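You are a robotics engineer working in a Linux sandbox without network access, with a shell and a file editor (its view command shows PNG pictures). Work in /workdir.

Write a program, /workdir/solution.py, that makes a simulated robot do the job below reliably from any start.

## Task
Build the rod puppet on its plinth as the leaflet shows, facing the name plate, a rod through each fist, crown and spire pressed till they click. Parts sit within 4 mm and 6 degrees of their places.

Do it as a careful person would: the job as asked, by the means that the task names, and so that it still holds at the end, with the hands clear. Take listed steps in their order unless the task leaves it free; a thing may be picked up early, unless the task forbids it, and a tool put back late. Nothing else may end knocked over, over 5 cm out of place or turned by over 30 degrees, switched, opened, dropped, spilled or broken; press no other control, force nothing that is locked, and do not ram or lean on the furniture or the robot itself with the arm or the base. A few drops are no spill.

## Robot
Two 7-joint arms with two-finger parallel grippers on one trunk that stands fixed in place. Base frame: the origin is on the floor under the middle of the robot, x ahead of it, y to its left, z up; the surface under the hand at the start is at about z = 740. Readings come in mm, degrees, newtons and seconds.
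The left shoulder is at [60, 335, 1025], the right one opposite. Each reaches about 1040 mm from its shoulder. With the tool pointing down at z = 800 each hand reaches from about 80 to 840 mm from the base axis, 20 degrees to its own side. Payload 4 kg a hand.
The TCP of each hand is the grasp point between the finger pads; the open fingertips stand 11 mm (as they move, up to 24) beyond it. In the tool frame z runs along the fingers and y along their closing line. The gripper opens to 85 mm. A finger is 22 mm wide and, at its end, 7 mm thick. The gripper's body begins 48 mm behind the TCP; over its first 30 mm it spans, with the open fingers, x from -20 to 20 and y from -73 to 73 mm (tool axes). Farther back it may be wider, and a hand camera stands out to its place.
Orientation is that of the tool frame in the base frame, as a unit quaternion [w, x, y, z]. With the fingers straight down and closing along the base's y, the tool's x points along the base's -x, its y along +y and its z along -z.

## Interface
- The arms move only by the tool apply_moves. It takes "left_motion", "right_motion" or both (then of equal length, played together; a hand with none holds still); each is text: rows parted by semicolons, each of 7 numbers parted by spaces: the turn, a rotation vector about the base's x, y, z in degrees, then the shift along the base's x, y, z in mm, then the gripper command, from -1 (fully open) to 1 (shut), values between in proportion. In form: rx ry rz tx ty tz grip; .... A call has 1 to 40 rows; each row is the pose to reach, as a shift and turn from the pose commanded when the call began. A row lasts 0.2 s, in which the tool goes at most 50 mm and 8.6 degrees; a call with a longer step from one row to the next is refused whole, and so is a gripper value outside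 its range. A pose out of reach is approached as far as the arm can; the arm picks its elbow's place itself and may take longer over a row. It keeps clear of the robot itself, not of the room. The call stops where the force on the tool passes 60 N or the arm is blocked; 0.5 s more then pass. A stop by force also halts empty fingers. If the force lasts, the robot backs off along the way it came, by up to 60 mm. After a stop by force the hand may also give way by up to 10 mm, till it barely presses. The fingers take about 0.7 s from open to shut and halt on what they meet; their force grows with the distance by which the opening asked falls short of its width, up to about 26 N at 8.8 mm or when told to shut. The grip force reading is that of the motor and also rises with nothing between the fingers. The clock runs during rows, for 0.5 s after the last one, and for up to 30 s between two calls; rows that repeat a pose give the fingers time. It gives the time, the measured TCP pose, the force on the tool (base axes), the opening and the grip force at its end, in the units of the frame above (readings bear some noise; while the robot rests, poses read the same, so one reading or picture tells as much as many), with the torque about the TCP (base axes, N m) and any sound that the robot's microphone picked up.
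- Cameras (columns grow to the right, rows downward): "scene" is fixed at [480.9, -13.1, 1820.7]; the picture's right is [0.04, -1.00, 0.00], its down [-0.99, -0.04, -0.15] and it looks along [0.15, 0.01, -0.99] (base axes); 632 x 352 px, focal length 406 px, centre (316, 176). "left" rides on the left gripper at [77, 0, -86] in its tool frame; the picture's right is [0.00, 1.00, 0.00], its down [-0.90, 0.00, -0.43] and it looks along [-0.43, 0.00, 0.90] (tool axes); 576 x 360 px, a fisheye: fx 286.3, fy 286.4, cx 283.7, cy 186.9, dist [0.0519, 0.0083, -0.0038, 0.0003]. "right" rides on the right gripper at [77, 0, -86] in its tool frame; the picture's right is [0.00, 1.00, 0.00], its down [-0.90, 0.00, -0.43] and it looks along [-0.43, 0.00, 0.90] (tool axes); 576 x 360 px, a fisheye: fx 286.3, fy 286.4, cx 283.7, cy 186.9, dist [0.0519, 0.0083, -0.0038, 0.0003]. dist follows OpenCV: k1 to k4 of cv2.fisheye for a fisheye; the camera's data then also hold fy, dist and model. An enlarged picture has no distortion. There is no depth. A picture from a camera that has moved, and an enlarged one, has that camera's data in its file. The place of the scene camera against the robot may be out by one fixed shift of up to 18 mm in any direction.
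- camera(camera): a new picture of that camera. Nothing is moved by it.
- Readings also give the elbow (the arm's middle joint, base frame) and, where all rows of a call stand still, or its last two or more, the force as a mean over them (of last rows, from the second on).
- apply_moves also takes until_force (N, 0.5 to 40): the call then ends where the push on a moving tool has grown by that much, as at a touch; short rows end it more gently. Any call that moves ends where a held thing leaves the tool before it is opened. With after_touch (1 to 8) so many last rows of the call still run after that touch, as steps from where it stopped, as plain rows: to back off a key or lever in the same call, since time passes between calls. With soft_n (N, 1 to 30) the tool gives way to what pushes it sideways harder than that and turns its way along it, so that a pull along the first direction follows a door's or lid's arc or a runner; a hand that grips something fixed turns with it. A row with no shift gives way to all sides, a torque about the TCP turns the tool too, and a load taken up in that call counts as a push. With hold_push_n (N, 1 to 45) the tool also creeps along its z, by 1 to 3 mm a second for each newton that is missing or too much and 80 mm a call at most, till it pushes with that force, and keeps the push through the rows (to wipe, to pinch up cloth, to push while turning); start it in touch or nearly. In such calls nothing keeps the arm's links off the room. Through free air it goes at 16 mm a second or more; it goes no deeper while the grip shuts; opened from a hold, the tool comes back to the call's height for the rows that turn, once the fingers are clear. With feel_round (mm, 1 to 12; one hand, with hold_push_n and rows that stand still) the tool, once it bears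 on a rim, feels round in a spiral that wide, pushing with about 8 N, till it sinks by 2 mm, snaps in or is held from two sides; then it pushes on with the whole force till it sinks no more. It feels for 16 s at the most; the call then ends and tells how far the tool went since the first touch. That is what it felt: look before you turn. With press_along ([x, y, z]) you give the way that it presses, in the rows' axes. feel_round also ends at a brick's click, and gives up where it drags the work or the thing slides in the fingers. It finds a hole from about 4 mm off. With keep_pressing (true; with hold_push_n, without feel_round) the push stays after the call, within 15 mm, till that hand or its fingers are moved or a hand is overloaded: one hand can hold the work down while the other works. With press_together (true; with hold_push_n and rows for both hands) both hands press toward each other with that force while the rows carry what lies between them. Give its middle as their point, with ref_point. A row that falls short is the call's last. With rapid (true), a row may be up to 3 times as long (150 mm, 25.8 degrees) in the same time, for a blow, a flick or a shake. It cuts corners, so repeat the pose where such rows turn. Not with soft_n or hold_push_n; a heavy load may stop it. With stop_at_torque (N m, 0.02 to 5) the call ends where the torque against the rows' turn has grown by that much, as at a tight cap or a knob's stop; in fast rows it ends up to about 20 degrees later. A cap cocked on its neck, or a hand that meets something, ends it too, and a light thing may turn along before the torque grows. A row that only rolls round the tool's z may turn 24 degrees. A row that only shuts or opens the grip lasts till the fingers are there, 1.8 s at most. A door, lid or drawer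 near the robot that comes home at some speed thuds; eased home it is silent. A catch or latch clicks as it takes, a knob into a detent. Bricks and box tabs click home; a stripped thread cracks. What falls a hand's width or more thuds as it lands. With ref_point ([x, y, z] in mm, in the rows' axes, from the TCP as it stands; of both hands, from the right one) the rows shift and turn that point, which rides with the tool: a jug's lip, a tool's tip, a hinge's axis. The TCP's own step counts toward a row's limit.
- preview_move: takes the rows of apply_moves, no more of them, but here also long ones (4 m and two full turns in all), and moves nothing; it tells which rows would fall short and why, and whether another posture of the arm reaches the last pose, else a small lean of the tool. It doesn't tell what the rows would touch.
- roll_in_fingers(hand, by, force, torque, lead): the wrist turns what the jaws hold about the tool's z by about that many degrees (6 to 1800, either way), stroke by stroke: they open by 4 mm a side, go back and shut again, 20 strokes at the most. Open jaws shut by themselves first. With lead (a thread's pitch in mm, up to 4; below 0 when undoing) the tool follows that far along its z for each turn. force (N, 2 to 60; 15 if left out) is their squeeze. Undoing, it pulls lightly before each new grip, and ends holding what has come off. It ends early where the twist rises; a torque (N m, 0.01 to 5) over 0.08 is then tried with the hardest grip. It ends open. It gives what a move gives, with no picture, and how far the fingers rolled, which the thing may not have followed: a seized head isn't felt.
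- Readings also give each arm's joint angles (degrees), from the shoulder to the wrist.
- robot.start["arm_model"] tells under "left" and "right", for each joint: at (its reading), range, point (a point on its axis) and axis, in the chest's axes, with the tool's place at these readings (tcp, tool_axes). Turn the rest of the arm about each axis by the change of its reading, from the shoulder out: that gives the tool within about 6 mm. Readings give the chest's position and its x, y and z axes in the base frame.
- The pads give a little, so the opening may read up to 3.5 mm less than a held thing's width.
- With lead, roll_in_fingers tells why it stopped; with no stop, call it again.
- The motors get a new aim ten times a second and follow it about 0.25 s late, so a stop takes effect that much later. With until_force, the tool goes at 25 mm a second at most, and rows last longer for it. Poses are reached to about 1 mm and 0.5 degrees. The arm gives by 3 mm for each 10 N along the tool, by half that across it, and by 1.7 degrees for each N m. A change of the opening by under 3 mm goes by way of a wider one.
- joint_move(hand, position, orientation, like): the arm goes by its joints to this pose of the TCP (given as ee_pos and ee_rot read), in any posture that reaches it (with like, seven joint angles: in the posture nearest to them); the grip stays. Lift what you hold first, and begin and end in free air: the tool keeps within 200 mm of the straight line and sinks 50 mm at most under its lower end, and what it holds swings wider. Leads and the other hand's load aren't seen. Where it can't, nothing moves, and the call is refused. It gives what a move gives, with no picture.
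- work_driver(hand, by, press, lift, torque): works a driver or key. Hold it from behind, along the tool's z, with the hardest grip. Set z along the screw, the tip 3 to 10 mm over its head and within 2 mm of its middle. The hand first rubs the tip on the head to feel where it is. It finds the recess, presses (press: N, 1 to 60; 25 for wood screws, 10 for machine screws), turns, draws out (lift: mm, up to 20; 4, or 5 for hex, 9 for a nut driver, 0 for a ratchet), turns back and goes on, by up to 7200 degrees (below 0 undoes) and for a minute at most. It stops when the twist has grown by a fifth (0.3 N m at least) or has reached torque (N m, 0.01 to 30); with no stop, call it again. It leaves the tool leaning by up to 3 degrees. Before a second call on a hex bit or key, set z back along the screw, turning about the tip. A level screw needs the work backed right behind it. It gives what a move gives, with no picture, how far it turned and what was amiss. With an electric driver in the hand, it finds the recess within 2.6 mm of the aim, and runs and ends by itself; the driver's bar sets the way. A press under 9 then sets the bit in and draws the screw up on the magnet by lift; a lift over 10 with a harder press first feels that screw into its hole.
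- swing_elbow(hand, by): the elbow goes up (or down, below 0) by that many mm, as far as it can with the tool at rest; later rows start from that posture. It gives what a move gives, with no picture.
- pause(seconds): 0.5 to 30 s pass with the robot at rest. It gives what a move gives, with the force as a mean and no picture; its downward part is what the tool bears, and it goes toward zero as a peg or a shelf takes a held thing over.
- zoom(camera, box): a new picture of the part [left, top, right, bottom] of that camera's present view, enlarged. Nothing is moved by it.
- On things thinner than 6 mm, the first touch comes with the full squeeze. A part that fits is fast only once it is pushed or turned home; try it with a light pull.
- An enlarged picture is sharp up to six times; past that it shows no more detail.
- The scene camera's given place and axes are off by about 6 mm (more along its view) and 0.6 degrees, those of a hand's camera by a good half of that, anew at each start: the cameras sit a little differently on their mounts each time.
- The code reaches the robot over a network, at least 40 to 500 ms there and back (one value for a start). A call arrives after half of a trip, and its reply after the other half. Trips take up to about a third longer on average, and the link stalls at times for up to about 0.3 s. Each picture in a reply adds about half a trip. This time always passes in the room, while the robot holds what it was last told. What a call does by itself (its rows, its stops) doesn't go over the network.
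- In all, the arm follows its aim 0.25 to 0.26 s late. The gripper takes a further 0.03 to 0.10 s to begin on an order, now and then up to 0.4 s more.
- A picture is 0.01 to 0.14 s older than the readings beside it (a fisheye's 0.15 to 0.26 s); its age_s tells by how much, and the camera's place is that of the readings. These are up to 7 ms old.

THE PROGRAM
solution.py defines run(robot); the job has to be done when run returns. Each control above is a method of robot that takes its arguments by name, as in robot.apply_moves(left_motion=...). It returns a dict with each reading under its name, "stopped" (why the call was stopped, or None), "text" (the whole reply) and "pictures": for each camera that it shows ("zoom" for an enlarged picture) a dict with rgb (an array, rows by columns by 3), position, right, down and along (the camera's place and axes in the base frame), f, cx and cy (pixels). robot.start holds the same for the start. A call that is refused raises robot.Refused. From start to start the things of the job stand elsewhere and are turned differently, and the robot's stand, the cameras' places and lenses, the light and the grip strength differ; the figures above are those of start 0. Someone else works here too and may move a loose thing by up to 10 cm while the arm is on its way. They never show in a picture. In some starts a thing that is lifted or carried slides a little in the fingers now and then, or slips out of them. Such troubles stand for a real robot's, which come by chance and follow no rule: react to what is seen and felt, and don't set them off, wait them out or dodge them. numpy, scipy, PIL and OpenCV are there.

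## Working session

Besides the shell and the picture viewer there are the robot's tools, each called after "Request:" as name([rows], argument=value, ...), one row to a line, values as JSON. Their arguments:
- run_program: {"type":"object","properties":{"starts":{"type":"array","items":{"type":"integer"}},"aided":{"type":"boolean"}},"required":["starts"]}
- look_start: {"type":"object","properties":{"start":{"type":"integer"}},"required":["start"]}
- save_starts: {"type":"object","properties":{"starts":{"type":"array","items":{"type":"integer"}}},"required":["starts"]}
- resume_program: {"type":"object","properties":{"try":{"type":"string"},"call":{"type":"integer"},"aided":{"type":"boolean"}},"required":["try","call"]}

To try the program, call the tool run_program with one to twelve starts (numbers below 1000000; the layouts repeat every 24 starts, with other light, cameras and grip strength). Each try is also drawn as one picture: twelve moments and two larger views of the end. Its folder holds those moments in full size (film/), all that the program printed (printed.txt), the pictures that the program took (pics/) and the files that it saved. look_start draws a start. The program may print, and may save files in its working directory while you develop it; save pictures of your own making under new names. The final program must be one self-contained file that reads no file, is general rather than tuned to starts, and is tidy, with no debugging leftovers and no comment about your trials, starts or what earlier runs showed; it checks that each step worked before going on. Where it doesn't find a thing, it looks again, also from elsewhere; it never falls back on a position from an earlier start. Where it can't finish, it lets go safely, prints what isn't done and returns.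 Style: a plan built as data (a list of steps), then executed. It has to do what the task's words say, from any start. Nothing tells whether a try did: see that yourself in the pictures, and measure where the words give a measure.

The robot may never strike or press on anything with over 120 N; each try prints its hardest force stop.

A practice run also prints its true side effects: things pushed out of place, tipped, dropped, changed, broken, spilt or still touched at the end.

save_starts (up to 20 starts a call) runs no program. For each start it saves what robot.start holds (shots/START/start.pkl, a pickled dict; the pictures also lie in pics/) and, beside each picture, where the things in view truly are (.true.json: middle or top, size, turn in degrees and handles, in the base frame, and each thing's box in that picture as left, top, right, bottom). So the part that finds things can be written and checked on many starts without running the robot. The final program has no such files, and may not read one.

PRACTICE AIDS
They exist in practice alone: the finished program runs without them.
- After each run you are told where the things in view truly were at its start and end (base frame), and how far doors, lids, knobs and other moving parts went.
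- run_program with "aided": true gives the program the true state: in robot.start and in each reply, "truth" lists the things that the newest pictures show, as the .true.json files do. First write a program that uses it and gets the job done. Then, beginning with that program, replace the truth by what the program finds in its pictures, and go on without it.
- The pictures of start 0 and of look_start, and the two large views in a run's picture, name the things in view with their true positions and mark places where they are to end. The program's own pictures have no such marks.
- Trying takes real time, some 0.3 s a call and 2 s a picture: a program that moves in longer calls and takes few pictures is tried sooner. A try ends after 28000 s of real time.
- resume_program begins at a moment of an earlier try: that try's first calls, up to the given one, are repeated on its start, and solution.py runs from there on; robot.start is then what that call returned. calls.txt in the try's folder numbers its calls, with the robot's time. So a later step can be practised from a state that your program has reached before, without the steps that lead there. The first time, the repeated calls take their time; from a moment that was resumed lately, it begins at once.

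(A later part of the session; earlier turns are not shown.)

```bash
cd /workdir; cat src/00_head.py src/40_vision.py
```

```text
"""Builds the rod puppet on its plinth, in the order of the leaflet.

The job is the list PLAN at the end of this file.  Every step finds its part by fitting a model of
it to pictures of the hand cameras, plans a grasp that is clear and in reach at both ends, lines the
part up under the eyes of both hands, feels it home and checks in new pictures that it sits.

Lengths are in mm, angles in degrees, forces in N.  A pose is a 4 x 4 matrix.
"""
import contextlib
import itertools
import math
from dataclasses import dataclass, field
from functools import cached_property, lru_cache

import cv2
import numpy as np
from scipy import ndimage
from scipy.sparse.csgraph import dijkstra
from scipy.spatial import ConvexHull
from scipy.spatial.transform import Rotation


# ------------------------------------------------------------------------------------------ vision

@dataclass(eq=False)
class Body:
    """A thing in the room; its pose is None while it isn't known."""
    name: str
    shape: Shape
    pose: np.ndarray = None

    @property
    def centre(self):
        return place(self.pose, self.shape.centre)

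    def distance(self, points):
        return self.shape.distance((points - self.pose[:3, 3]) @ self.pose[:3, :3])


def camera_pose(picture):
    R = np.stack([picture["right"], picture["down"], picture["along"]], 1)
    return pose(picture["position"], Rotation.from_matrix(R).as_matrix())


def to_pixels(lens, eye, points):
    """Pixel indices of points in a camera with this lens at this pose."""
    T = inv(eye).astype(points.dtype)
    x, y, z = T[:3, :3] @ points.reshape(-1, 3).T + T[:3, 3:]
    if lens.get("model") == "fisheye":
        r = np.sqrt(x * x + y * y + 1e-12)
        t = np.arctan2(r, z)
        k1, k2, k3, k4 = map(float, lens["dist"])
        s = np.minimum(t, 1.5) ** 2
        scale = t * (1 + s * (k1 + s * (k2 + s * (k3 + s * k4)))) / r
    else:
        scale = 1 / np.maximum(z, 1e-3)
    return np.stack([lens["cx"] - 0.5 + lens["f"] * x * scale,
                     lens["cy"] - 0.5 + lens.get("fy", lens["f"]) * y * scale], -1).reshape(*points.shape[:-1], 2)


# Each colour as a line from its lit to its shaded look: log red/green, log green/blue and log
# brightness, all against those of the table top.
PALETTE = [(BLUE, (0, 0, 0.2), (0.03, 0.03, -0.7)), (WOOD, (0.26, 0.37, 0.55), (0.33, 0.5, -0.4)),
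           (RED, (0.55, 0.11, 0.35), (1.0, 0.16, -0.2)), (RED, (0.9, 0.12, -0.9), (1.35, 0.25, -0.3)),
           (GOLD, (0.31, 0.62, 0.45), (0.42, 1.3, 0)), (GOLD, (0.38, 0.8, -0.4), (0.5, 1.3, -0.5)),
           (GREEN, (-0.08, 0.22, -0.1), (-0.28, 0.4, -0.6)), (GREEN, (-0.18, 0.35, -0.8), (0.12, 0.56, -0.9)),
           (WHITE, (0.16, 0.17, 0.75), (0.27, 0.35, -0.15)), (BLACK, (0.17, 0.12, -0.45), (0.22, 0.2, -1.4)),
           (BROWN, (0.48, 0.3, 0), (0.64, 0.6, -0.4)), (BROWN, (0.55, 0.35, -0.7), (0.7, 0.55, -1.1)),
           (CANE, (0.28, 0.48, 0.4), (0.37, 0.7, -0.5))]


def tone(rgb):
    r, g, b = np.moveaxis(np.log(np.asarray(rgb, np.float32) + 8), -1, 0)
    return np.stack([r - g, g - b, (r + g + b) / 3], -1)


def colour_table(table_tone):
    """For every rgb // 4, the colours that it may be under the light that gives the table this tone."""
    scale = np.array([0.05, 0.07, 0.3], np.float32)
    tones = tone(np.indices((64,) * 3).reshape(3, -1).T * 4 + 1.5) / scale
    misses = []
    for _, lit, shaded in PALETTE:
        logs = (table_tone + np.linspace(lit, shaded, 30)) @ [[2 / 3, -1 / 3, -1 / 3], [1 / 3, 1 / 3, -2 / 3], [1, 1, 1]]
        looks = tone(np.minimum(np.exp(logs) - 8, 254)) / scale
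        misses.append(np.sqrt(abs(np.sum(tones ** 2, 1) + np.min(np.sum(looks ** 2, 1)[:, None] - 2 * looks @ tones.T, 0))))
    likely = np.array(misses) < np.minimum(np.min(misses, 0) + 0.7, 5)
    bits = np.array([colour for colour, _, _ in PALETTE], np.uint16)[:, None]
    return (np.bitwise_or.reduce(likely * bits) | np.uint16(SEEN)).reshape(64, 64, 64)


class View:
    """A picture with its camera and the spheres of the robot that stood in its way."""

    def __init__(self, picture, camera, screens):
        self.lens, self.rgb, self.camera = picture, picture["rgb"], camera
        self.size = np.array(self.rgb.shape[1::-1])
        self.given = camera_pose(picture)
        self.pose = self.given @ camera.correction
        corner = angle(self.ray([-0.5, -0.5]), self.ray(self.size / 2)) + 8
        rays = screens[:, :3] - self.eye
        spans = np.degrees(np.arcsin(np.minimum(screens[:, 3] / norm(rays, axis=1), 1)))
        self.screens = screens[angle(rays, self.ray(self.size / 2)) < corner + spans]

    @property
    def eye(self):
        return self.pose[:3, 3]

    def ray(self, pixel):
        """The rough direction in which a pixel looks."""
        offset = (np.asarray(pixel) - [self.lens["cx"], self.lens["cy"]]) / self.lens["f"]
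        depth = norm(offset) / np.tan(norm(offset) + 1e-9) if self.lens.get("model") == "fisheye" else 1
        return self.pose[:3, :3] @ unit([*offset, depth + 1e-9])

    def project(self, points):
        return to_pixels(self.lens, self.pose, points)

    def holds(self, pixels, border=0):
        inside = (pixels >= border) & (pixels <= self.size - 1 - border)
        return inside[..., 0] & inside[..., 1]

    def table_tones(self):
        spots = np.stack(np.meshgrid(np.arange(520, 880, 12), np.arange(-520, 450, 12), TABLE_Z), -1).reshape(-1, 3)
        pixels = np.rint(self.project(spots)).astype(int)
        columns, rows = pixels[self.holds(pixels)].T
        return tone(self.rgb[rows, columns])

    @cached_property
    def colours(self):
        """The colours that each pixel may be; 0 where the robot covers it."""
        r, g, b = np.moveaxis(cv2.GaussianBlur(self.rgb, (0, 0), 0.7) // 4, -1, 0)
        colours = self.camera.colour_table[r, g, b]
        for x, y, z, radius in self.screens:
            ray = np.array([x, y, z]) - self.eye
            if angle(ray, self.pose[:3, 2]) + math.degrees(radius / norm(ray)) < 80:
                rim = self.project(np.array([x, y, z]) + 1.1 * radius * CIRCLE[::4] @ axes_from(ray, [0.6, 0.48, 0.64]).T[:2])
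                cv2.fillConvexPoly(colours, np.rint(rim).astype(np.int32), 0)
        return colours

    def colours_without(self, bodies):
        """The pixels' colours, but 0 where one of these bodies accounts for them.  Wood only loses
        its colour, as other things may lie on it; the printed leaflet may show any colour."""
        covered = np.zeros(self.colours.shape, np.uint16)
        for body in bodies:
            for rings, colours in body.shape.solids:
                corners = place(body.pose, rings.reshape(-1, 3))
                own = SEEN if body.shape is LEAFLET else int(np.bitwise_or.reduce(colours, None))
                if body.shape is LEAFLET:
                    corners = place(body.pose, LEAFLET.cloud)
                corners = corners[angle(corners - self.eye, self.pose[:3, 2]) < 70]
                if len(corners) > 2:
                    hull = cv2.convexHull(np.rint(self.project(corners)).astype(np.int32))
                    x, y, width, height = cv2.boundingRect(hull)
                    patch = covered[max(y - 3, 0):max(y + height + 3, 0), max(x - 3, 0):max(x + width + 3, 0)]
                    if patch.size:
                        solid, hull = np.zeros_like(patch), hull - [max(x - 3, 0), max(y - 3, 0)]
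                        patch |= cv2.polylines(cv2.fillConvexPoly(solid, hull, own), [hull], True, own, 4)
        wooden = covered & (WOOD | BROWN)
        return (self.colours & ~wooden) * (self.colours & (covered ^ wooden) == 0)


def sample(image, pixels):
    """The image's values at the nearest pixels; 0 outside."""
    flat = np.clip(pixels, -9, 2000).astype(np.float32).reshape(-1, pixels.shape[-2], 2)
    return np.concatenate([cv2.remap(image, flat[i:i + 30000], None, cv2.INTER_NEAREST)
                           for i in range(0, len(flat), 30000)]).reshape(pixels.shape[:-1])


def hidden(points, eye, bodies, screens, graze=0.1):
    """Which of the points a body or a sphere (x, y, z, radius) hides from the eye."""
    rays, length = unit(eye - points), norm(eye - points, axis=1)
    covered = np.zeros(len(points), bool)
    if len(screens):
        centres = screens[:, :3] - eye
        along = -rays @ centres.T
        covered = np.any((np.sum(centres ** 2, 1) - along ** 2 < screens[:, 3] ** 2)
                         & (along > 0) & (along < length[:, None] + 0.5 * screens[:, 3]), 1)
    for body in bodies:
        centre, reach = body.centre - eye, body.shape.radius + graze
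        along = length + rays @ centre
        live = np.flatnonzero(~covered & (along > -reach) & (centre @ centre - (rays @ centre) ** 2 < reach ** 2))
        gone = np.maximum(along[live] - reach, 0)
        while len(live):
            free = body.distance(points[live] + gone[:, None] * rays[live])
            hit = free < graze
            covered[live[hit]] = True
            gone = gone + np.maximum(free, 0.7 * body.shape.cell)
            on = ~hit & (gone < np.minimum(along[live] + reach, length[live]))
            live, gone = live[on], gone[on]
    return covered


def outline(body, view, bodies, count=350):
    """Points on the edges of a body that show in a view, their outward normals across the line of
    sight, their colours, and the length of edge that each stands for."""
    middle, run, n1, n2, line, colour = body.shape.edges
    sight = unit(place(inv(body.pose), view.eye) - middle)
    a, b = np.einsum("ij,ij->i", n1, sight), np.einsum("ij,ij->i", n2, sight)
    rim = a * b < 0
    pick = np.flatnonzero(rim | line & (np.minimum(a, b) > 0.02))
    pick = pick[view.holds(view.project(place(body.pose, middle[pick])), 4)]
    if len(pick) < 5:
        return (), (), (), 0
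    length = np.cumsum(norm(np.cross(run[pick], sight[pick]), axis=1))
    pick = pick[np.unique(np.searchsorted(length, (np.arange(count) + 0.5) * length[-1] / count))]
    outward = unit(n1[pick] + n2[pick])
    across = unit(np.cross(run[pick], sight[pick]))
    across *= np.where(np.sum(across * outward, 1) < 0, -1, 1)[:, None]
    off = np.where(rim[pick, None], across, outward + 0.5 * sight[pick]) * 1.5 * body.shape.cell
    seen = pick[keep := ~hidden(place(body.pose, middle[pick] + off), view.eye, bodies, view.screens)]
    return (place(body.pose, middle[seen]), across[keep] @ body.pose[:3, :3].T,
            np.where(rim[seen], colour[seen], 0), length[-1] / len(pick))


GAMMA = 1.8
LIGHT = (np.arange(256, dtype=np.float32) / 255) ** GAMMA


def smooth(rows, width):
    return cv2.GaussianBlur(rows, (2 * math.ceil(2.5 * width) + 1, 1), width, borderType=cv2.BORDER_REPLICATE)


class Probe:
    """The edge strengths of a picture along short lines across a body's outline."""
    SAMPLES = 81

    def __init__(self, body, view, bodies, reach):
        self.points, self.normals, colours, self.piece = outline(body, view, bodies)
        if not len(self.points):
            return
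        self.pixels, self.rim = view.project(self.points), colours > 0
        self.across = view.project(self.points + self.normals) - self.pixels
        run = unit(view.project(self.points + np.cross(self.normals, unit(view.eye - self.points))) - self.pixels)
        pixel = 1 / np.median(norm(self.across, axis=1))
        self.blur = max(0.15, 0.8 * pixel)
        self.offsets = np.linspace(-1, 1, self.SAMPLES) * (max(reach, 4 * self.blur) + 3 * self.blur)
        self.step = self.offsets[1] - self.offsets[0]
        lines = self.pixels[:, None] + self.offsets[:, None] * self.across[:, None]
        light = sum(LIGHT[cv2.remap(view.rgb, (lines + k * run[:, None]).astype(np.float32), None, cv2.INTER_LINEAR,
                                    borderMode=cv2.BORDER_REPLICATE)] for k in (-2.2, -0.7, 0.7, 2.2)) / 4
        width = max(1.2 * pixel / self.step, 0.8)
        slope = np.gradient(smooth(light, width), axis=1) * 2.5 * math.hypot(width, 0.9 * pixel / self.step)
        r, g, b = np.moveaxis(slope / (GAMMA * (smooth(light, 4 * width) + 0.05)), -1, 0)
        self.slope = np.sqrt(((r + g + b) / 3) ** 2 + 0.45 * ((r - g) ** 2 + (g - b) ** 2 + (b - r) ** 2))
        self.strength = self.slope / (self.slope + 0.12)
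        own = (sample(view.colours, lines) & colours[:, None] > 0).astype(np.float32)
        span = max(1, round(1.5 * self.blur / self.step))
        own = np.pad(ndimage.uniform_filter1d(own, 2 * span + 1, axis=1), ((0, 0), (2 * span, 2 * span)), "edge")
        within, without = own[:, :self.SAMPLES], own[:, -self.SAMPLES:]
        self.fitting = np.where(colours[:, None] > 0, 0.25 + 0.75 * within * (1 - 0.5 * without), 0.7)

    def levers(self, about):
        """How far each point moves along its normal for a shift (mm) and a turn (degrees)."""
        return np.c_[self.normals, np.radians(np.cross(self.points - about, self.normals))]

    def peaks(self, width):
        """For each line the offset and strength of the likeliest edge."""
        s = self.slope
        is_peak = (s[:, 1:-1] >= s[:, :-2]) & (s[:, 1:-1] > s[:, 2:])
        merit = is_peak * (self.strength * self.fitting)[:, 1:-1] / (1 + (self.offsets[1:-1] / width) ** 2)
        rows, k = np.arange(len(s)), merit.argmax(1) + 1
        a, b, c = s[rows, k - 1], s[rows, k], s[rows, k + 1]
        offset = self.offsets[k] + self.step * np.clip((a - c) / (2 * np.minimum(a - 2 * b + c, -1e-9)), -1, 1)
        trust = np.clip((b - 0.025) / 0.1, 0, 1) * np.minimum(1.6 * self.fitting[rows, k], 1)
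        return offset, trust * is_peak[rows, k - 1]


@dataclass
class Fit:
    """How well a fitted body matches the pictures: the share of its outline that lies on edges, the
    length of outline in sight, and the information on its shift and turn about its centre.  'errors'
    are its rows of a square root of the covariance of all that was fitted together."""
    match: float
    length: float
    information: np.ndarray
    errors: np.ndarray
    centre: np.ndarray

    def errors_at(self, point):
        return self.errors[:3] + lever(point - self.centre) @ self.errors[3:]


def lever(arm):
    """The matrix that tells how a small turn moves the end of an arm."""
    return np.radians(np.cross(np.eye(3), arm)).T


def nudged(T, change, about):
    return shifted(turned(T, change[3:], about), change[:3])


def spread(shift, turn, axes=np.eye(3), arm=np.zeros(3)):
    """A square root of the covariance of a shift and a turn whose deviations lie along these axes,
    for a centre that lies at the end of an arm from the pivot."""
    return np.block([[axes * shift, lever(arm) @ axes * turn], [np.zeros((3, 3)), axes * turn]])


def coarse_fit(bodies, views, everything, root, rng):
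    """The shift and turn within a spread by which the bodies' outlines gather the most edge, and how much."""
    shape = bodies[0].shape
    reach = float(np.clip(2.5 * (norm(root[:3], 2) + 0.012 * shape.radius * norm(root[3:], 2)), 2, 6 + 6 * shape.cell))
    probes = [p for body in bodies for view in views if len((p := Probe(body, view, everything, reach)).points)]
    if not probes:
        return np.zeros(6), 0.0
    levers = np.vstack([p.levers(bodies[0].centre) / p.step for p in probes]) @ root
    strength = np.vstack([p.strength * p.fitting for p in probes])
    strength -= strength.mean(1, keepdims=True)
    strength[:, [0, -1]] = 0
    rows = np.arange(len(levers))[::max(1, len(levers) // 300)]
    tries = rng.normal(size=(1500, 6)) * rng.uniform(0.1, 1.2, (1500, 1))
    for blur, jitter in ((4, 0.35), (3, 0.2), (2, 0.1), (1, 0.05), (0.7, 0)):
        columns = np.clip(tries @ levers[rows].T + Probe.SAMPLES / 2, 0, Probe.SAMPLES - 1).astype(int)
        soft = smooth(ndimage.maximum_filter1d(strength[rows], int(blur + 1), axis=1), blur)
        score = soft[np.arange(len(rows)), columns].mean(1) - 0.002 * np.sum(tries ** 2, 1)
        best = tries[np.argsort(-score)[:25]]
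        tries = np.vstack([best, np.repeat(best, 30, 0) + jitter * rng.normal(size=(750, 6))])
    return root @ best[0], score.max()


def fit(spreads, views, others=(), play=0.5):
    """Fits the poses of bodies, each within its spread, to the edges in the views.  Every camera may
    be out of place by about the play, so that bodies seen together are placed truly against each other,
    and every outline may be swollen by about the blur."""
    bodies = list(spreads)
    everything = bodies + [b for b in others if b not in spreads]
    rng = np.random.default_rng(0)
    movers = bodies + list(views)
    pivots = [b.shape.centre for b in bodies] + [np.zeros(3)] * len(views)
    roots = [*spreads.values()] + [spread(play, 0.14 * play)] * len(views)
    starts, blocks = [m.pose for m in movers], np.arange(6 * len(movers)).reshape(-1, 6)
    for share in (1, 0.35):
        for body in bodies:
            body.pose = nudged(body.pose, coarse_fit([body], views, everything, spreads[body] * share, rng)[0], body.centre)
        for view in views if play > 1 else ():
            root = spread([play, play, 0], 0, axes_from(bodies[0].centre - view.eye, view.pose[:3, 1]))
            view.pose = shifted(view.pose, -coarse_fit(bodies, [view], everything, root * share, rng)[0][:3])
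    for width in (1.0, 0.6, 0.4, 0.3):
        H, g, tally = np.zeros((blocks.size,) * 2), np.zeros(blocks.size), np.zeros((len(bodies), 2))
        for mover, pivot, root, start, own in zip(movers, pivots, roots, starts, blocks):
            drift = np.r_[place(mover.pose, pivot) - place(start, pivot), rotvec(mover.pose[:3, :3] @ start[:3, :3].T)]
            H[np.ix_(own, own)] = np.linalg.inv(root @ root.T)
            g[own] = -H[np.ix_(own, own)] @ drift
        for (i, body), (k, view) in itertools.product(enumerate(bodies), enumerate(views, len(bodies))):
            probe = Probe(body, view, everything, 3 * width)
            if len(probe.points):
                tolerance = max(width, 1.5 * probe.blur)
                offset, trust = probe.peaks(tolerance)
                J = np.zeros((len(offset), len(g)))
                J[:, blocks[i]], J[:, blocks[k]] = probe.levers(body.centre), -probe.levers(view.eye)
                weight = trust / (1 + (offset / tolerance) ** 2) ** 2 * probe.piece / 6 / probe.blur ** 2
                swell, firmness = weight * probe.rim, weight @ probe.rim + probe.blur ** -2
                H += J.T @ (J * weight[:, None]) - np.outer(swell @ J, swell @ J) / firmness
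                g += J.T @ (offset * weight) - (swell @ J) * (swell @ offset) / firmness
                tally[i] += probe.piece * np.array([np.sum(trust * (abs(offset) < 0.3 + 1.5 * probe.blur)), len(trust)])
        for mover, pivot, change in zip(movers, pivots, np.linalg.solve(H, g).reshape(-1, 6)):
            mover.pose = nudged(mover.pose, change, place(mover.pose, pivot))
    for view, start in zip(views, starts[len(bodies):]):
        view.fitted, view.pose = view.pose, start
    errors = np.linalg.cholesky(np.linalg.inv(H))
    return {body: Fit(on_edges / max(length, 1e-9), length, H[np.ix_(own, own)], errors[own], body.centre)
            for body, (on_edges, length), own in zip(bodies, tally, blocks)}


def calibrate(body, sightings):
    """Sets the cameras' corrections and the pose of a level body so that they agree best with
    sightings, each a view and the pose and fit that the body had in that view alone."""
    cameras = list(dict.fromkeys(view.camera for view, _, _ in sightings))
    sigmas = np.r_[100, 100, 1.5, 0.1, 0.1, 30, np.tile(np.repeat([4, 0.5], 3), len(cameras))]
    prior = np.r_[0, 0, TABLE_Z - body.shape.low[2] - body.pose[2, 3], swing(body.pose[:3, 2], Z), np.concatenate(
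        [np.r_[-c.correction[:3, 3], -rotvec(c.correction[:3, :3])] for c in cameras])]
    rows = []
    for view, seen, found in sightings:
        J, R, sight = np.zeros((6, len(sigmas))), view.pose[:3, :3], body.centre - view.eye
        k = 6 + 6 * cameras.index(view.camera)
        J[:, :6], J[:, k:k + 6] = np.eye(6), -spread(1, 1, R, sight)
        miss = np.r_[place(seen, body.shape.centre) - body.centre, rotvec(seen[:3, :3] @ body.pose[:3, :3].T)]
        bias = spread(norm(sight) * np.array([5e-4, 5e-4, 3e-3]), [0.4, 0.4, 0.06], axes_from(sight, R[:, 1]))
        rows.append((J, miss, np.linalg.inv(np.linalg.inv(found.information) + bias @ bias.T)))
    change, trust = None, np.ones(len(rows))
    for _ in range(6):
        H = np.diag(sigmas ** -2.0) + sum(t * J.T @ W @ J for t, (J, _, W) in zip(trust, rows))
        change = np.linalg.solve(H, prior / sigmas ** 2 + sum(t * J.T @ W @ miss for t, (J, miss, W) in zip(trust, rows)))
        trust = np.array([1 / (1 + (J @ change - miss) @ W @ (J @ change - miss) / 12) for J, miss, W in rows])
    body.pose = nudged(body.pose, change[:6], body.centre)
    for camera, own in zip(cameras, change[6:].reshape(-1, 6)):
        camera.correction = camera.correction @ pose(own[:3], rot(own[3:]))
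```

```bash
cd /workdir; cat src/25_models.py src/50_room.py; cat dev/ed.py dev/log.sh dev/par.sh
```

```text
# The puppet's frame has its origin on the plinth at the centre hole and its back towards +y.  A part's
# origin is where it rests on the part below: the foot of its bore or the root of its tenon.

SHOULDER, ELBOW, FIST = np.array([28, 0, 53.2]), np.array([44, 0, -30.0]), np.array([0, -50, 0.0])
WING_SLOT = np.array([0, 30, 39.8])
TRAY_HEIGHT = 20.0

PLINTH = Shape([block(0, -14, 98, 66, -30, 0, BROWN), block(0, -80, 28, 0.4, -23.5, -6.5, GOLD | CANE | BLACK)],
               [hole(CIRCLE, 0, 0, 0, 5.4), hole(CIRCLE, 72, -50, 0, 3.5), hole(CIRCLE, -72, -50, 0, 3.5)], cell=2)

CENTRE_ROD = Shape([lathe([(0, 3.4), (3, 4.9), (221, 4.9), (224, 3.4)], CANE)])

HAND_ROD = Shape([lathe([(0, 1.5), (3, 3), (179, 3)], CANE),
                  lathe([(177.3, 4.2), (179.2, 6.5), (196.7, 6.5), (201, 3)], RED)])

SKIRT = Shape([lathe([(0, 33), (2, 34), (30, 29.5), (93, 20.1), (95, 19.3)], WHITE | WOOD | CANE | BROWN)],
              [hole(CIRCLE, 0, 0, 95, 5.6), hole(CIRCLE, 0, 0, 0, 5.6, facing=-1)])

BELT = Shape([lathe([(0, 19.1), (2, 21.1), (12, 21.1), (14, 19.1)], RED)],
             [hole(CIRCLE, 0, 0, 14, 5.4), hole(CIRCLE, 0, 0, 0, 5.4, facing=-1)])

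COLLAR = Shape([lathe([(0, 16.2), (0.7, 16.8), (8, 16.8), (11, 13)], GOLD)],
               [hole(CIRCLE, 0, 0, 11, 5.4), hole(CIRCLE, 0, 0, 0, 5.4, facing=-1)])

TORSO = Shape([stack(np.sign(CIRCLE) * abs(CIRCLE) ** 0.82,
                     [(0, 17, 13), (8, 16.7, 12.7), (16, 17.8, 12.8), (23, 22.1, 13.7), (29, 27.4, 14.5), (35, 33.9, 15.1),
                      (42, 37.6, 15.3), (48, 37.8, 14.4), (52.5, 37.1, 13.2), (SHOULDER[2], 36.5, 12.6)],
                     lambda x, y, z: np.where((y < 0) & (z - 2 * abs(x) > 22), GREEN | WHITE | GOLD, GREEN)),
               lathe([(52, 13), (59.3, 13), (60, 12.5)], GREEN | WHITE),
               block(0, 23.5, 10, 13.5, 22, WING_SLOT[2], GREEN)],
              [hole(CIRCLE, 0, 0, 60, 5.4), hole(CIRCLE, 0, 0, 0, 5.4, facing=-1), hole(SQUARE, *WING_SLOT, 6.5, 3.2),
               hole(SQUARE, *SHOULDER, 3.4), hole(SQUARE, *SHOULDER * [-1, 1, 1], 3.4)])

_wing_half = np.array([(13.4, 0), (20.6, 4), (29.3, 11), (35.2, 19), (40.7, 29), (44.3, 39), (45.1, 49), (43.5, 52.3),
                       (41.3, 53.3), (36, 54), (33.4, 58.4), (32.7, 63), (31, 68), (29, 68.9), (24, 68), (16.5, 73),
                       (13.3, 78), (6.7, 86)])
WING = Shape([stack(np.vstack([_wing_half, [0, 92.3], _wing_half[::-1] * [-1, 1]]) - [0, 40],
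                    [(-4, 0.975), (-3.7, 0.993), (-2.9, 1), (2.9, 1), (3.7, 0.993), (4, 0.975)],
                    [GOLD | RED | GREEN] + [GOLD] * 3 + [GOLD | RED | GREEN], pose([0, 0, 40], rot(X * 90))),
              tenon(6, 2.5, 14)])


def _hair(x, y, z):
    beyond = np.degrees(np.arctan2(abs(x), -y)) - np.interp(z, [14, 16, 20, 30, 42, 48, 52], [220, 132, 107, 85, 68, 47, -40])
    return np.where(beyond > -8, BLACK, 0) | np.where((beyond < 8) | (z > 56.5), WHITE, 0)


_skull = stack(CIRCLE, [(0, 9.7), (0.5, 10), (11, 10), (14, 10.2, 12.2, -1.8), (17, 11.1, 14.4, -3), (21, 13.2, 18.4, -1.5),
                        (27, 16, 20.3, 0.8), (34, 17.8, 20.2, 2), (41, 18.2, 19.9, 1), (48, 17.8, 18.9, 0.5),
                        (53, 16.3, 17.5, 0.3), (56, 14.8, 16, 0.1)], _hair)
_features = [[(0, 50.2), (25, 48.5), (47, 48), (60, 45.5), (68, 41), (72, 33), (76, 30)],
             [(102, 27), (107, 20), (132, 16), (180, 15)],
             [(11, 36), (21, 38.3), (32, 39.4), (57, 39.6), (42, 36.3), (27, 35.2), (11, 36)],
             [(0, 22.8), (15, 23), (36, 22.4), (28, 20), (15, 18.6), (0, 18.4)]]
HEAD = Shape([_skull,
              limb([0, -17.8, 37], [0, -24.9, 27.2], 2, 2.4, WHITE),
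              *(limb([x, 3.3, 33], [x, 3.3, 26.8], 3, 3, BLACK | GOLD) for x in (-16.6, 16.6)),
              lathe([(55, 4.5), (64, 4.5), (66, 3.2)], WOOD)],
             [hole(CIRCLE, 0, 0, 0, 5.3, facing=-1),
              *(paint(_skull, np.multiply(line, [side, 1])) for side in (-1, 1) for line in _features)])

CROWN = Shape([lathe([(0, 18.5), (1.5, 21), (7, 21), (9.2, 19), (16, 19.4), (22, 18), (27, 13.5), (30, 8.5)],
                     [GOLD] + [GOLD | RED] * 5 + [GOLD]),
               lathe([(29, 3.5), (37, 3.5), (39, 2.3)], WOOD)],
              [hole(CIRCLE, 0, 0, 0, 4.8, facing=-1)])

SPIRE = Shape([lathe([(0, 9), (10, 9), (12.5, 6.4), (17, 7.4), (24, 4.3), (32, 1.1)], RED)])

UPPER_ARM = Shape([flat_below(limb([0, 0, 4.8], [17.2, 0, 4.4], 7.8, 7, GREEN)),
                   limb([17.2, 0, 4.4], [21.7, 0, -11], 7, 6.2, GREEN),
                   lathe(drum(-17, -11, 7.7, 1), GOLD, x=22.3),
                   limb([23.2, 0, -17], [28.1, 0, -37.7], 6, 6.1, WHITE),
                   limb([28.1, 0, -37.7], [38, 0, -37.7], 6.1, 5.4, WHITE),
                   lathe(drum(ELBOW[2] - 15, ELBOW[2], 8.5, 1.3), WHITE, x=ELBOW[0]),
                   tenon(3, 3, 14)],
                  [hole(SQUARE, *ELBOW, 3.4), hole(SQUARE, *ELBOW - 15 * Z, 3.4, facing=-1)])

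FOREARM = Shape([lathe(drum(0, 13, 8, 2), WHITE),
                 limb([0, -2, 6.5], [0, -40, 6.5], 6.3, 4.7, WHITE),
                 stack(CIRCLE, drum(33, 38.7, 6.2, 1), GOLD, pose([0, 0, 6.5], rot(X * 90))),
                 lathe(drum(1.5, 11.5, 9, 2.3), WHITE, y=FIST[1]),
                 *(limb([3.9 * k, -58, 7.2], [4.4 * k, 3.7 * abs(k) - 66.5, 9], 2, 1.5, WHITE) for k in (-1.2, -0.4, 0.4, 1.2)),
                 tenon(3, 3, 14)],
                [hole(CIRCLE, *FIST + 11.5 * Z, 5.2), hole(CIRCLE, *FIST + 1.5 * Z, 5.2, facing=-1)])

BODY_TRAY = Shape([block(0, 0, 115, 70, 0, TRAY_HEIGHT, WOOD),
                   lathe([(19, 13), (62, 13), (62, 5.6), (TRAY_HEIGHT, 5.6)], WOOD, 85, 42)], cell=2)

LIMB_TRAY = Shape([block(0, 0, 115, 85, 0, TRAY_HEIGHT, WOOD),
                   *(lathe([(19, 10), (59, 10), (59, 3.6), (TRAY_HEIGHT, 3.6)], WOOD, x, 62) for x in (-85, -20)),
                   *(stack(SQUARE, [(19, 7), (top, 7), (top, 3.5), (top - 15, 3.5)], WOOD, pose([x, y, 0]))
                     for x, y, top in ((-85, 0, 37.5), (-25, 0, 37.5), (38, 45, 72), (38, -35, 72)))], cell=1.5)

LEAFLET = Shape([stack(np.array([(0, 0), (210, 0), (150, 263), (0, 6.0)]), [(-210, 1), (210, 1)], WHITE,
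                       pose(rotation=np.stack([Y, Z, X], 1)))], cell=5)

# The places for the parts on their trays.
HOMES = {CENTRE_ROD: (BODY_TRAY, [(85, 42, 20)]), TORSO: (BODY_TRAY, [(-61, -37, 20)]),
         WING: (BODY_TRAY, [(-65, 42, 20)]), HEAD: (BODY_TRAY, [(44, -38, 20)]),
         HAND_ROD: (LIMB_TRAY, [(-85, 62, 20), (-20, 62, 20)]),
         FOREARM: (LIMB_TRAY, [(-85, 0, 37.5), (-25, 0, 37.5)]),
         UPPER_ARM: (LIMB_TRAY, [(38, 45, 72), (38, -35, 72)])}

# ------------------------------------------------------------------------------- room and clearance

WALL_POINT, WALL_NORMAL = np.array([400, -600, 0.0]), heading(81)
TRUNK = np.array([(0, 0, z, 150) for z in (750, 870, 990)] + [(-60, 0, z, 110) for z in (1110, 1230, 1350)]
                 + [(60, y, z, 60) for y in (-335, 335) for z in (780, 860, 940)], float)


class Trouble(Exception):
    """Something didn't go as planned."""


class NoWay(Trouble):
    """A hand can't get to where it should."""


class Lost(Trouble):
    """A thing isn't where it was thought to be."""


class Stuck(Trouble):
    """A part is held in a way that is of no use."""


def finger_end(opening):
    """How far the fingertips stand beyond the TCP."""
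    return min(24, math.sqrt(57.15 ** 2 - (opening / 2 - 5) ** 2) - 32)


@lru_cache(maxsize=None)
def gripper(opening):
    """Spheres (x, y, z, radius) that fill a hand in its tool frame."""
    w, e = opening / 2, finger_end(opening)
    knuckle = np.array([55 + opening / 12, -64 - opening / 3.7])
    finger = [(x, w + 3.2, e - z, 3.2) for x in (-8, -2.7, 2.7, 8) for z in (3.2, 9, 15, 21, 27, 34)]
    finger += [(x, w + y, e - 1, 1) for x in (-10, 10) for y in (1, 6)]
    finger += [(x, w + 8, e - z, 4.8) for x in (-3, 3) for z in (9, 16, 23, 30, 36)]
    finger += [(x, w + 16, e - 44, 8) for x in (-6, 6)]
    for t in (0, 0.3, 0.6):
        finger += [(x, w + 6 + t * (6.7 - w), e - 43 - t * (33 + e), 6.5) for x in (-13, 0, 13)]
    for t in (0, 0.33, 0.66, 1):
        finger += [(x, *(1 - t) * np.array([w + 26, e - 48]) + t * knuckle, 9) for x in (-7, 7)]
    finger += [(x, 11, -60, 11) for x in (-6, 6)] + [(0, 22, -82, 20), (0, 42, -82, 14), (58, 27, -151, 25)]
    body = [(0, 0, -115, 41), (0, 0, -145, 44), (0, 0, -180, 47), (0, 0, -220, 47), (0, 0, -260, 48), (0, 0, -305, 56),
            (-40, 0, -92, 18), (-40, 0, -113, 18), (82, 0, -100, 20), (62, 0, -113, 13), (44, 0, -122, 13),
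            (58, 0, -151, 25)]
    return np.vstack([finger, np.array(finger) * [1, -1, 1, 1], body])


def moved(T, spheres):
    centres = place(T, spheres[:, :3])
    return np.concatenate([centres, np.broadcast_to(spheres[:, 3:], centres.shape[:-1] + (1,))], -1)


def apart(spheres, others):
    """The least distance between each set of spheres and one other set."""
    sets = spheres.reshape(-1, *spheres.shape[-2:])
    least = np.empty(len(sets))
    for i, own in enumerate(sets):
        squares = np.sum(own[:, :3] ** 2, 1)[:, None] + np.sum(others[:, :3] ** 2, 1) - 2 * own[:, :3] @ others[:, :3].T
        least[i] = (np.sqrt(np.maximum(squares, 0)) - own[:, 3:] - others[:, 3]).min()
    return least.reshape(spheres.shape[:-2])


def bounds_clearance(points):
    return np.minimum(points[..., 2] - TABLE_Z, (points - WALL_POINT) @ WALL_NORMAL)


def clearance(spheres, bodies, enough=40.0, bounded=True):
    """The least distance of each set of spheres or points from the bodies, the table and the wall."""
    points, radii = spheres[..., :3].reshape(-1, 3), spheres[..., 3:].sum(-1).ravel()
    free = np.minimum(bounds_clearance(points) - radii, enough) if bounded else np.full(len(points), enough)
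    squares = np.sum(points ** 2, 1)
    for body in bodies:
        centre = body.centre
        near = squares - 2 * points @ centre + centre @ centre < (body.shape.radius + radii + enough) ** 2
        if near.any():
            free[near] = np.minimum(free[near], body.distance(points[near]) - radii[near])
    return free.reshape(spheres.shape[:-1]).min(-1)
def sub(p, *pairs):
    s=open(p).read()
    for a,b in zip(pairs[::2],pairs[1::2]):
        assert s.count(a)==1,(p,a,s.count(a))
        s=s.replace(a,b)
    open(p,'w').write(s)
def block(p,start,end,new):
    s=open(p).read();a=s.index(start);b=s.index(end,a) if end else len(s);open(p,'w').write(s[:a]+new+s[b:])
H,SC,G,PL,W,V,SE,M,R=['/workdir/src/'+n+'.py' for n in '55_hand 60_scene 65_grasps 90_plan 95_work 40_vision 45_search 25_models 50_room'.split()]
#!/bin/bash
# usage: dev/log.sh START|RUNDIR step[-step] [width] : the log of these steps
if [ -d "/workdir/runs/$1" ]; then d=/workdir/runs/$1; else d=$(ls -d /workdir/runs/*_start$1 | tail -1); fi
a=${2%-*}; b=${2#*-}
awk -v a=$a -v b=$b '/=====/{k=($3=="end")?k:$3} k>=a&&k<=b' $d/log.txt | grep -v -e ' zoom' -e ' camera' -e ' pause' -e '# < ' -e '> sight' ${JM:--e joint_move} | sed -E 's/(joint_move +[a-z]+) \[[^]]*\] \[[^]]*\] \[[^]]*\]/\1/; s/\.0([], ])/\1/g; s/([0-9]\.[0-9][0-9])[0-9]+/\1/g; s/\{.stopped.: "stopped in row ([0-9]+) [^:]*: the force on the tool changed[^}]*\}/TOUCH \1/; s/apply_moves/mv/; s/joint_move/jm/; s/, /,/g; s/ +/ /g; s/\[ /[/g; s/-0 /0 /g; s/\. / /g; s/\.\]/]/g; s/^ # //' | cut -c1-${3:-170}
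#!/bin/bash
# usage: par.sh STEPS starts...
steps=$1; shift; cd /workdir; printf '%s\n' "$@" | xargs -P2 -I{} sh -c "timeout 500 python3 dev/smoke.py {} $steps > /tmp/sm{}.txt 2>&1"; for s in "$@"; do grep -v ^total /tmp/sm$s.txt | sed 's/-0 /0 /g; s/\[ /[/g; s/  */ /g; s/\.\]/]/g'; done
```

```bash
cd /workdir; grep -n -A40 '> inspect' runs/022_start33/log.txt | grep -v -e zoom -e pause -e joint_move | cut -c1-200 | head -40; grep -n 'look' runs/022_start33/log.txt | tail -25 | cut -c1-160; for r in 021_start27 021_start29 021_start33 021_start41 021_start44; do grep '=====' runs/$r/log.txt | tail -2; done
```

```text
144:   # > inspect
161-   # look 9: centre rod m=0.23 L=213 d=[-1.2 -1.4 -0.2] r=[ 2.5 -1.9  0.2] E=[-3.2 -1.8 -0.2] tilt 4/0
162-   # look 9: skirt m=0.96 L=1445 d=[-0.6  0.  -0.9] r=[ 0.1  0.2 -0.4] E=[0.1 0.3 1.7] tilt 0/0
163-   # look 9: belt m=0.76 L=1112 d=[ 2.3  0.2 -0.3] r=[-0.4 -1.1 -0.2] E=[-0.2 -0.1  2.2] tilt 1/0
164-   # look 9: torso m=0.76 L=1299 d=[ 1.4 -1.4 -1.1] r=[ 0.8  0.8 -6.6] E=[-0.5  0.5  1.2] yaw+0 tilt 0/0
165-   # look 9: wing m=0.17 L=1762 d=[-1.2  1.1 -0.1] r=[ 0.1 -1.4 -3.2] E=[-131.2 -159.3  208.3] yaw-37 tilt 1/81
166-   # look 9: collar m=0.35 L=796 d=[ 1.9 -1.2  1.4] r=[-0.5  1.9 -0.1] E=[ 116.1 -303.8  202.1] tilt 2/0
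167-   # look 9: left upper arm m=0.30 L=1371 d=[2.5 0.5 0.8] r=[ 0.8 -1.7 -3.3] E=[ 5.6 -8.4  3.7] yaw+4 tilt 4/44
168-   # look 9: right upper arm m=0.44 L=1497 d=[ 0.9 -1.   2.8] r=[ 1.2 -0.1  0.2] E=[-7.4  2.5  4.5] yaw+8 tilt 2/3
169-   # look 9: left forearm m=0.18 L=1456 d=[-1.2 -1.9  0.6] r=[0.5 0.4 3.1] E=[ 14.   -0.1 120. ] yaw+116 tilt 5/90
170-   # look 9: right forearm m=0.22 L=1476 d=[ 0.5 -0.2  0.7] r=[ 0.  -1.1 -3.6] E=[-45.1   2.  119.8] yaw+40 tilt 7/90
171-   # look 9: left hand rod m=0.13 L=1937 d=[-0.4 -2.9 -0.6] r=[0.4 0.8 0. ] E=[ -21.8 -147.2    0.3] tilt 1/3
172-   # look 9: right hand rod m=0.95 L=2279 d=[-5.7  3.4 -0.2] r=[-3.1  0.2 -0.4] E=[0.2 0.5 1.2] tilt 3/3
173-   # look 9: head m=0.78 L=2010 d=[ 0.3 -0.1 -1.4] r=[-0.5 -1.2  0.3] E=[0.7 0.9 1.3] yaw-0 tilt 1/0
174-   # look 9: crown m=0.80 L=1477 d=[ 0.2  0.8 -1.2] r=[-1.6  2.5  0.2] E=[0.2 0.  1.3] tilt 2/0
175-   # look 9: spire m=0.88 L=749 d=[-0.4  0.4 -0.3] r=[ 0.3 -0.8  0. ] E=[0.  0.1 0.3] tilt 1/0
176-   # < inspect cpu 21
177-   # > adjust torso
178-1036 1938s apply_moves L 2r 0.0 0.0 0.0 0.0 0.0 0.0 -1.0 -> [510.0, -48.3, 1021.6] [0.8, -0.7, 0.7] 85.1 
179-   # !! adjust NoWay the left hand finds no clear way
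180-   # > adjust collar
181-   # !! adjust NoWay the left hand finds no clear way
182-   # > adjust left upper arm
183-   # > watch left
69:   # look 4: crown m=0.86 L=824 d=[-0.5 -0.5 -1.1] r=[ 1.9 -0.3 -0.7] E=[0.6 1.3 1.9] tilt 2/1
70:   # look 4: head m=0.81 L=675 d=[-2.1 -0.8 -0.8] r=[-0.2 -1.   0.2] E=[0.4 0.9 2.7] yaw-1 tilt 1/1
86:   # look 5: spire m=0.87 L=266 d=[ 0.5  0.5 -0.2] r=[-0.2 -0.2  0. ] E=[-0.3 -0.2  0.8] tilt 0/0
109:   # look 6: spire m=0.70 L=373 d=[0.7 1.  0.7] r=[0.3 0.3 1.9] E=[-0.1  1.1  1.4] tilt 0/0
110:   # look 6: crown m=0.60 L=703 d=[-0.2 -2.8 -0.4] r=[ 1.6 -0.3 -1.1] E=[-0.2  0.3  2.7] tilt 4/1
120:   # look 7: spire m=0.71 L=372 d=[ 0.1  0.3 -0.4] r=[ 0.2 -0.   0.4] E=[0.1 1.  1.1] tilt 0/0
121:   # look 7: crown m=0.58 L=751 d=[ 0.1 -2.4 -0.3] r=[0.4 0.1 0.1] E=[-0.3  0.2  2.6] tilt 4/1
142:   # look 8: spire m=0.86 L=441 d=[ 1.   3.4 -0.8] r=[ 0.3  0.2 -0.2] E=[ 0.4 -0.3  0.6] tilt 0/0
143:   # look 8: crown m=0.74 L=931 d=[ 0.3 -1.3 -0.3] r=[-1.6 -0.2 -1. ] E=[-0.  -0.8  2.6] tilt 3/0
161:   # look 9: centre rod m=0.23 L=213 d=[-1.2 -1.4 -0.2] r=[ 2.5 -1.9  0.2] E=[-3.2 -1.8 -0.2] tilt 4/0
162:   # look 9: skirt m=0.96 L=1445 d=[-0.6  0.  -0.9] r=[ 0.1  0.2 -0.4] E=[0.1 0.3 1.7] tilt 0/0
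163:   # look 9: belt m=0.76 L=1112 d=[ 2.3  0.2 -0.3] r=[-0.4 -1.1 -0.2] E=[-0.2 -0.1  2.2] tilt 1/0
164:   # look 9: torso m=0.76 L=1299 d=[ 1.4 -1.4 -1.1] r=[ 0.8  0.8 -6.6] E=[-0.5  0.5  1.2] yaw+0 tilt 0/0
165:   # look 9: wing m=0.17 L=1762 d=[-1.2  1.1 -0.1] r=[ 0.1 -1.4 -3.2] E=[-131.2 -159.3  208.3] yaw-37 tilt 1/81
166:   # look 9: collar m=0.35 L=796 d=[ 1.9 -1.2  1.4] r=[-0.5  1.9 -0.1] E=[ 116.1 -303.8  202.1] tilt 2/0
167:   # look 9: left upper arm m=0.30 L=1371 d=[2.5 0.5 0.8] r=[ 0.8 -1.7 -3.3] E=[ 5.6 -8.4  3.7] yaw+4 tilt 4/44
168:   # look 9: right upper arm m=0.44 L=1497 d=[ 0.9 -1.   2.8] r=[ 1.2 -0.1  0.2] E=[-7.4  2.5  4.5] yaw+8 tilt 2/3
169:   # look 9: left forearm m=0.18 L=1456 d=[-1.2 -1.9  0.6] r=[0.5 0.4 3.1] E=[ 14.   -0.1 120. ] yaw+116 tilt 5/90
170:   # look 9: right forearm m=0.22 L=1476 d=[ 0.5 -0.2  0.7] r=[ 0.  -1.1 -3.6] E=[-45.1   2.  119.8] yaw+40 tilt 7/90
171:   # look 9: left hand rod m=0.13 L=1937 d=[-0.4 -2.9 -0.6] r=[0.4 0.8 0. ] E=[ -21.8 -147.2    0.3] tilt 1/3
172:   # look 9: right hand rod m=0.95 L=2279 d=[-5.7  3.4 -0.2] r=[-3.1  0.2 -0.4] E=[0.2 0.5 1.2] tilt 3/3
173:   # look 9: head m=0.78 L=2010 d=[ 0.3 -0.1 -1.4] r=[-0.5 -1.2  0.3] E=[0.7 0.9 1.3] yaw-0 tilt 1/0
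174:   # look 9: crown m=0.80 L=1477 d=[ 0.2  0.8 -1.2] r=[-1.6  2.5  0.2] E=[0.2 0.  1.3] tilt 2/0
175:   # look 9: spire m=0.88 L=749 d=[-0.4  0.4 -0.3] r=[ 0.3 -0.8  0. ] E=[0.  0.1 0.3] tilt 1/0
192:   # look 10: left upper arm m=0.35 L=387 d=[-6.1  3.2 -1. ] r=[-0.4 -0.3  1.5] E=[-0.6 -5.1  2.7] yaw+5 tilt 4/44
   # ===== 13 crown  call 977 sim 2012 real 2194 cpu 507 mem 456
   # ===== end call 1218 sim 2542 real 2860 cpu 601 mem 456
   # ===== 13 crown  call 917 sim 1977 real 2110 cpu 487 mem 469
   # ===== end call 1147 sim 2476 real 2724 cpu 562 mem 469
   # ===== 13 crown  call 929 sim 1730 real 2153 cpu 533 mem 464
   # ===== end call 1169 sim 2189 real 2793 cpu 612 mem 464
   # ===== 4 wing  call 295 sim 679 real 878 cpu 203 mem 432
   # ===== end call 312 sim 719 real 909 cpu 205 mem 432
   # ===== 1 skirt  call 132 sim 283 real 374 cpu 92 mem 425
   # ===== end call 318 sim 724 real 930 cpu 236 mem 425
```

```bash
cd /workdir; cat dev/smoke.py dev/real.py dev/fake.py
```

```text
# plans the whole job on a kinematic robot with perfect vision
from real import *
import lib,traceback
n=int(sys.argv[1]);robot=Fake(n);b=Builder(robot);sc=b.scene;set_real(sc,n)
def locate(spreads,views): return {x:Fit(1,100,np.eye(6),np.eye(6)*.1,x.centre) for x in spreads}
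sc.locate=locate;sc.missed=lambda *a:[];sc.pictures=lambda *a:[]
sc.survey=lambda *a:None;sc.seek_load=lambda *a:None
Evidence.weigh=lambda s,b,P,*a:Find(1,1,1,P[0])
st=b.slide_tray
def slide(tray,T):log.append(f'TRAY {(T-tray.pose)[:2,3].round()} {rotvec(T[:3,:3]@tray.pose[:3,:3].T)[2]:.0f}');st(tray,T)
b.slide_tray=slide
for h in sc.hands: sc.park(h)
log=[]
grip=b.grip
def g(hand,part,grasp,width,*a,**k):
    robot.grip=width;robot.r['heard']='snap';log.append(f"{hand.side[0]} at{grasp[:3,3].round(0)} z{grasp[:3,2].round(1)} y{grasp[:3,1].round(1)} w{width:.0f}".replace('. ',' ').replace('  ',' '));return grip(hand,part,grasp,width,*a,**k)
b.grip=g
lib.ATTEMPTS=3;b.check=lambda s:setattr(b.bodies[s.name],"pose",b.seat(s))
att=b.attempt
def attempt(step):
    try: att(step)
    except Trouble as e: print('   ',type(e).__name__,'>'.join(f'{f.name}:{f.lineno}' for f in traceback.extract_tb(e.__traceback__)[2:]));raise
b.attempt=attempt
only=[int(a) for a in sys.argv[2].split(',')] if len(sys.argv)>2 else range(15)
for k,step in enumerate(PLAN):
    if k>max(only): break
    if k not in only:
        [sc.park(h) for h in sc.hands if norm(h.tool[:2,3]-sc.plinth.pose[:2,3])<250];p=b.bodies[step.name];p.pose=b.seat(step);sc.built.append(p);continue
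    t=time.time();t0=robot.r['time_s'];log.clear()
    try: b.carry_out(step)
    except Trouble as e:
        print('FAILED',e);p=b.bodies[step.name];p.pose=b.seat(step);sc.built.append(p)
        for h in sc.hands:h.load=None
    print(f"{n} {step.name:16} cpu {time.time()-t:3.0f} sim {robot.r['time_s']-t0:4.0f}",' | '.join(log),flush=True)
import resource;print('total',robot.r['time_s'],'cpu',time.process_time(),'mem',resource.getrusage(0).ru_maxrss//1024)
# real surveyed scenes for every layout
from fake import *
REAL={0:'023_start48',4:'023_start52',6:'023_start54',7:'023_start55',10:'023_start58',12:'023_start60',13:'023_start61',14:'024_start62',15:'024_start63',16:'024_start64',18:'024_start66',19:'024_start67',21:'024_start69',22:'024_start70',
      1:'021_start25/visits2.pkl',3:'021_start27',5:'021_start29/visits2.pkl',20:'021_start44',17:'021_start41',9:'021_start33',2:'017_start2',8:'017_start8',11:'017_start11',23:'017_start23'}
def set_real(sc,n):
    set_truth(sc,n);f=REAL[n];A=load(f'runs/{f}' if 'pkl' in f else f'runs/{f}/visits.pkl')['after']
    for b in sc.things:
        if b.shape in (UPPER_ARM,LEAFLET,LIMB_TRAY,BODY_TRAY,FOREARM) and A[b.name] is not None: b.pose=on_table(A[b.name]) if b in sc.trays else A[b.name]
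    if n==5: b=next(b for b in sc.parts if b.shape is UPPER_ARM and b.pose[2,3]>850);b.pose=sc.trays[0].pose@pose([38,-35,72])
    d=f'runs/{f.split("/")[0]}'
    for g in (f'{d}/scene1.pkl',f'{d}/state_01.pkl'):
        if os.path.exists(g): sc.table=load(g)['table'];break
def built_upto(b,k):
    for step in PLAN[:k]: p=b.bodies[step.name];p.pose=b.seat(step);b.scene.built.append(p)
# kinematic stand-in for the robot, to try planning offline
from lib import *
class Fake:
    class Refused(Exception): pass
    def __init__(s,n):
        s.start=load(f'shots/{n}/start.pkl');s.r=dict(s.start);s.ch={k:Chain(s.start['arm_model'][k],np.array(s.start['chest position'])) for k in('left','right')};s.r.update(time_s=0,stopped=None,text='click');s.moves=0;s.grip=None
    def set(s,side,T,q):
        x,y,z,w=Rotation.from_matrix(T[:3,:3]).as_quat();s.r={**s.r,side+'_ee_pos':T[:3,3].round(1).tolist(),side+'_ee_rot':[w,x,y,z],side+'_joint angles':list(q)}
    def joint_move(s,hand,position,orientation,like):
        w,x,y,z=orientation;s.r['time_s']+=1+abs(np.array(like)-s.r[hand+'_joint angles']).max()/18;s.moves+=1
        s.set(hand,pose(position,Rotation.from_quat([x,y,z,w]).as_matrix()),like);return s.r
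    def pause(s,seconds):s.r['time_s']+=seconds;return s.r
    def camera(s,camera):return s.r
    def zoom(s,camera,box):return {**s.r,'pictures':{'zoom':s.start['pictures'][camera]}}
    def apply_moves(s,**k):
        side=next(a[:-7] for a in k if a.endswith('motion'));rows=k[side+'_motion'].split(';');r=np.array(rows[-1].split(),float)
        w,x,y,z=s.r[side+'_ee_rot'];T=pose(np.array(s.r[side+'_ee_pos'])+r[3:6],rot(r[:3])@Rotation.from_quat([x,y,z,w]).as_matrix())
        Q=s.ch[side].postures(T);q=Q[norm(Q-s.r[side+'_joint angles'],axis=1).argmin()];s.set(side,T,q);s.r['time_s']+=.2*len(rows)+.5
        o=42.5*(1-r[6]);s.r[side+'_width']=o if o>0 else (s.r[side+'_width'] if s.shut(side) else s.grip);s.r[side+'_shut']=o==0
        return s.r
    def shut(s,side): return s.r.get(side+'_shut')
def truth_of(n):
    seen={}
    for f in glob.glob(f'shots/{n}/pics/*.true.json'):
        for x in json.load(open(f))['things']: seen[x['name']+str(x['centre'])]=x
    return list(seen.values())
def set_truth(scene,n):
    T=truth_of(n);rng=np.random.default_rng(n)
    for x in T:
        if x['name'] not in NAMES: continue
        t=true_body(x);b=next(b for b in scene.things if b.shape is t.shape and b.pose is None)
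        if x['tilt']>10:
            R=rot(Z*x['yaw'])@rests(t.shape)[rng.integers(300)];p=np.array(x['centre'])-R@t.shape.centre
            p[2]=(740 if x['foot_top_z'][0]<752 else 760)-(t.shape.cloud@R[2]).min();t.pose=pose(p,R)
        b.pose=t.pose
    a,b=true_trays(T);scene.trays[1].pose,scene.trays[0].pose=a.pose,b.pose
    scene.leaflet.pose=load('runs/015_start9/scene.pkl')['leaflet'] if 0 else LEAF
    scene.unseen.pose=None
    scene.table=ConvexHull(np.array([[420,-560],[1100,-660],[1200,480],[520,600.]])).equations
LEAF=pose([909,-59,740],rot(Z*-99))
```

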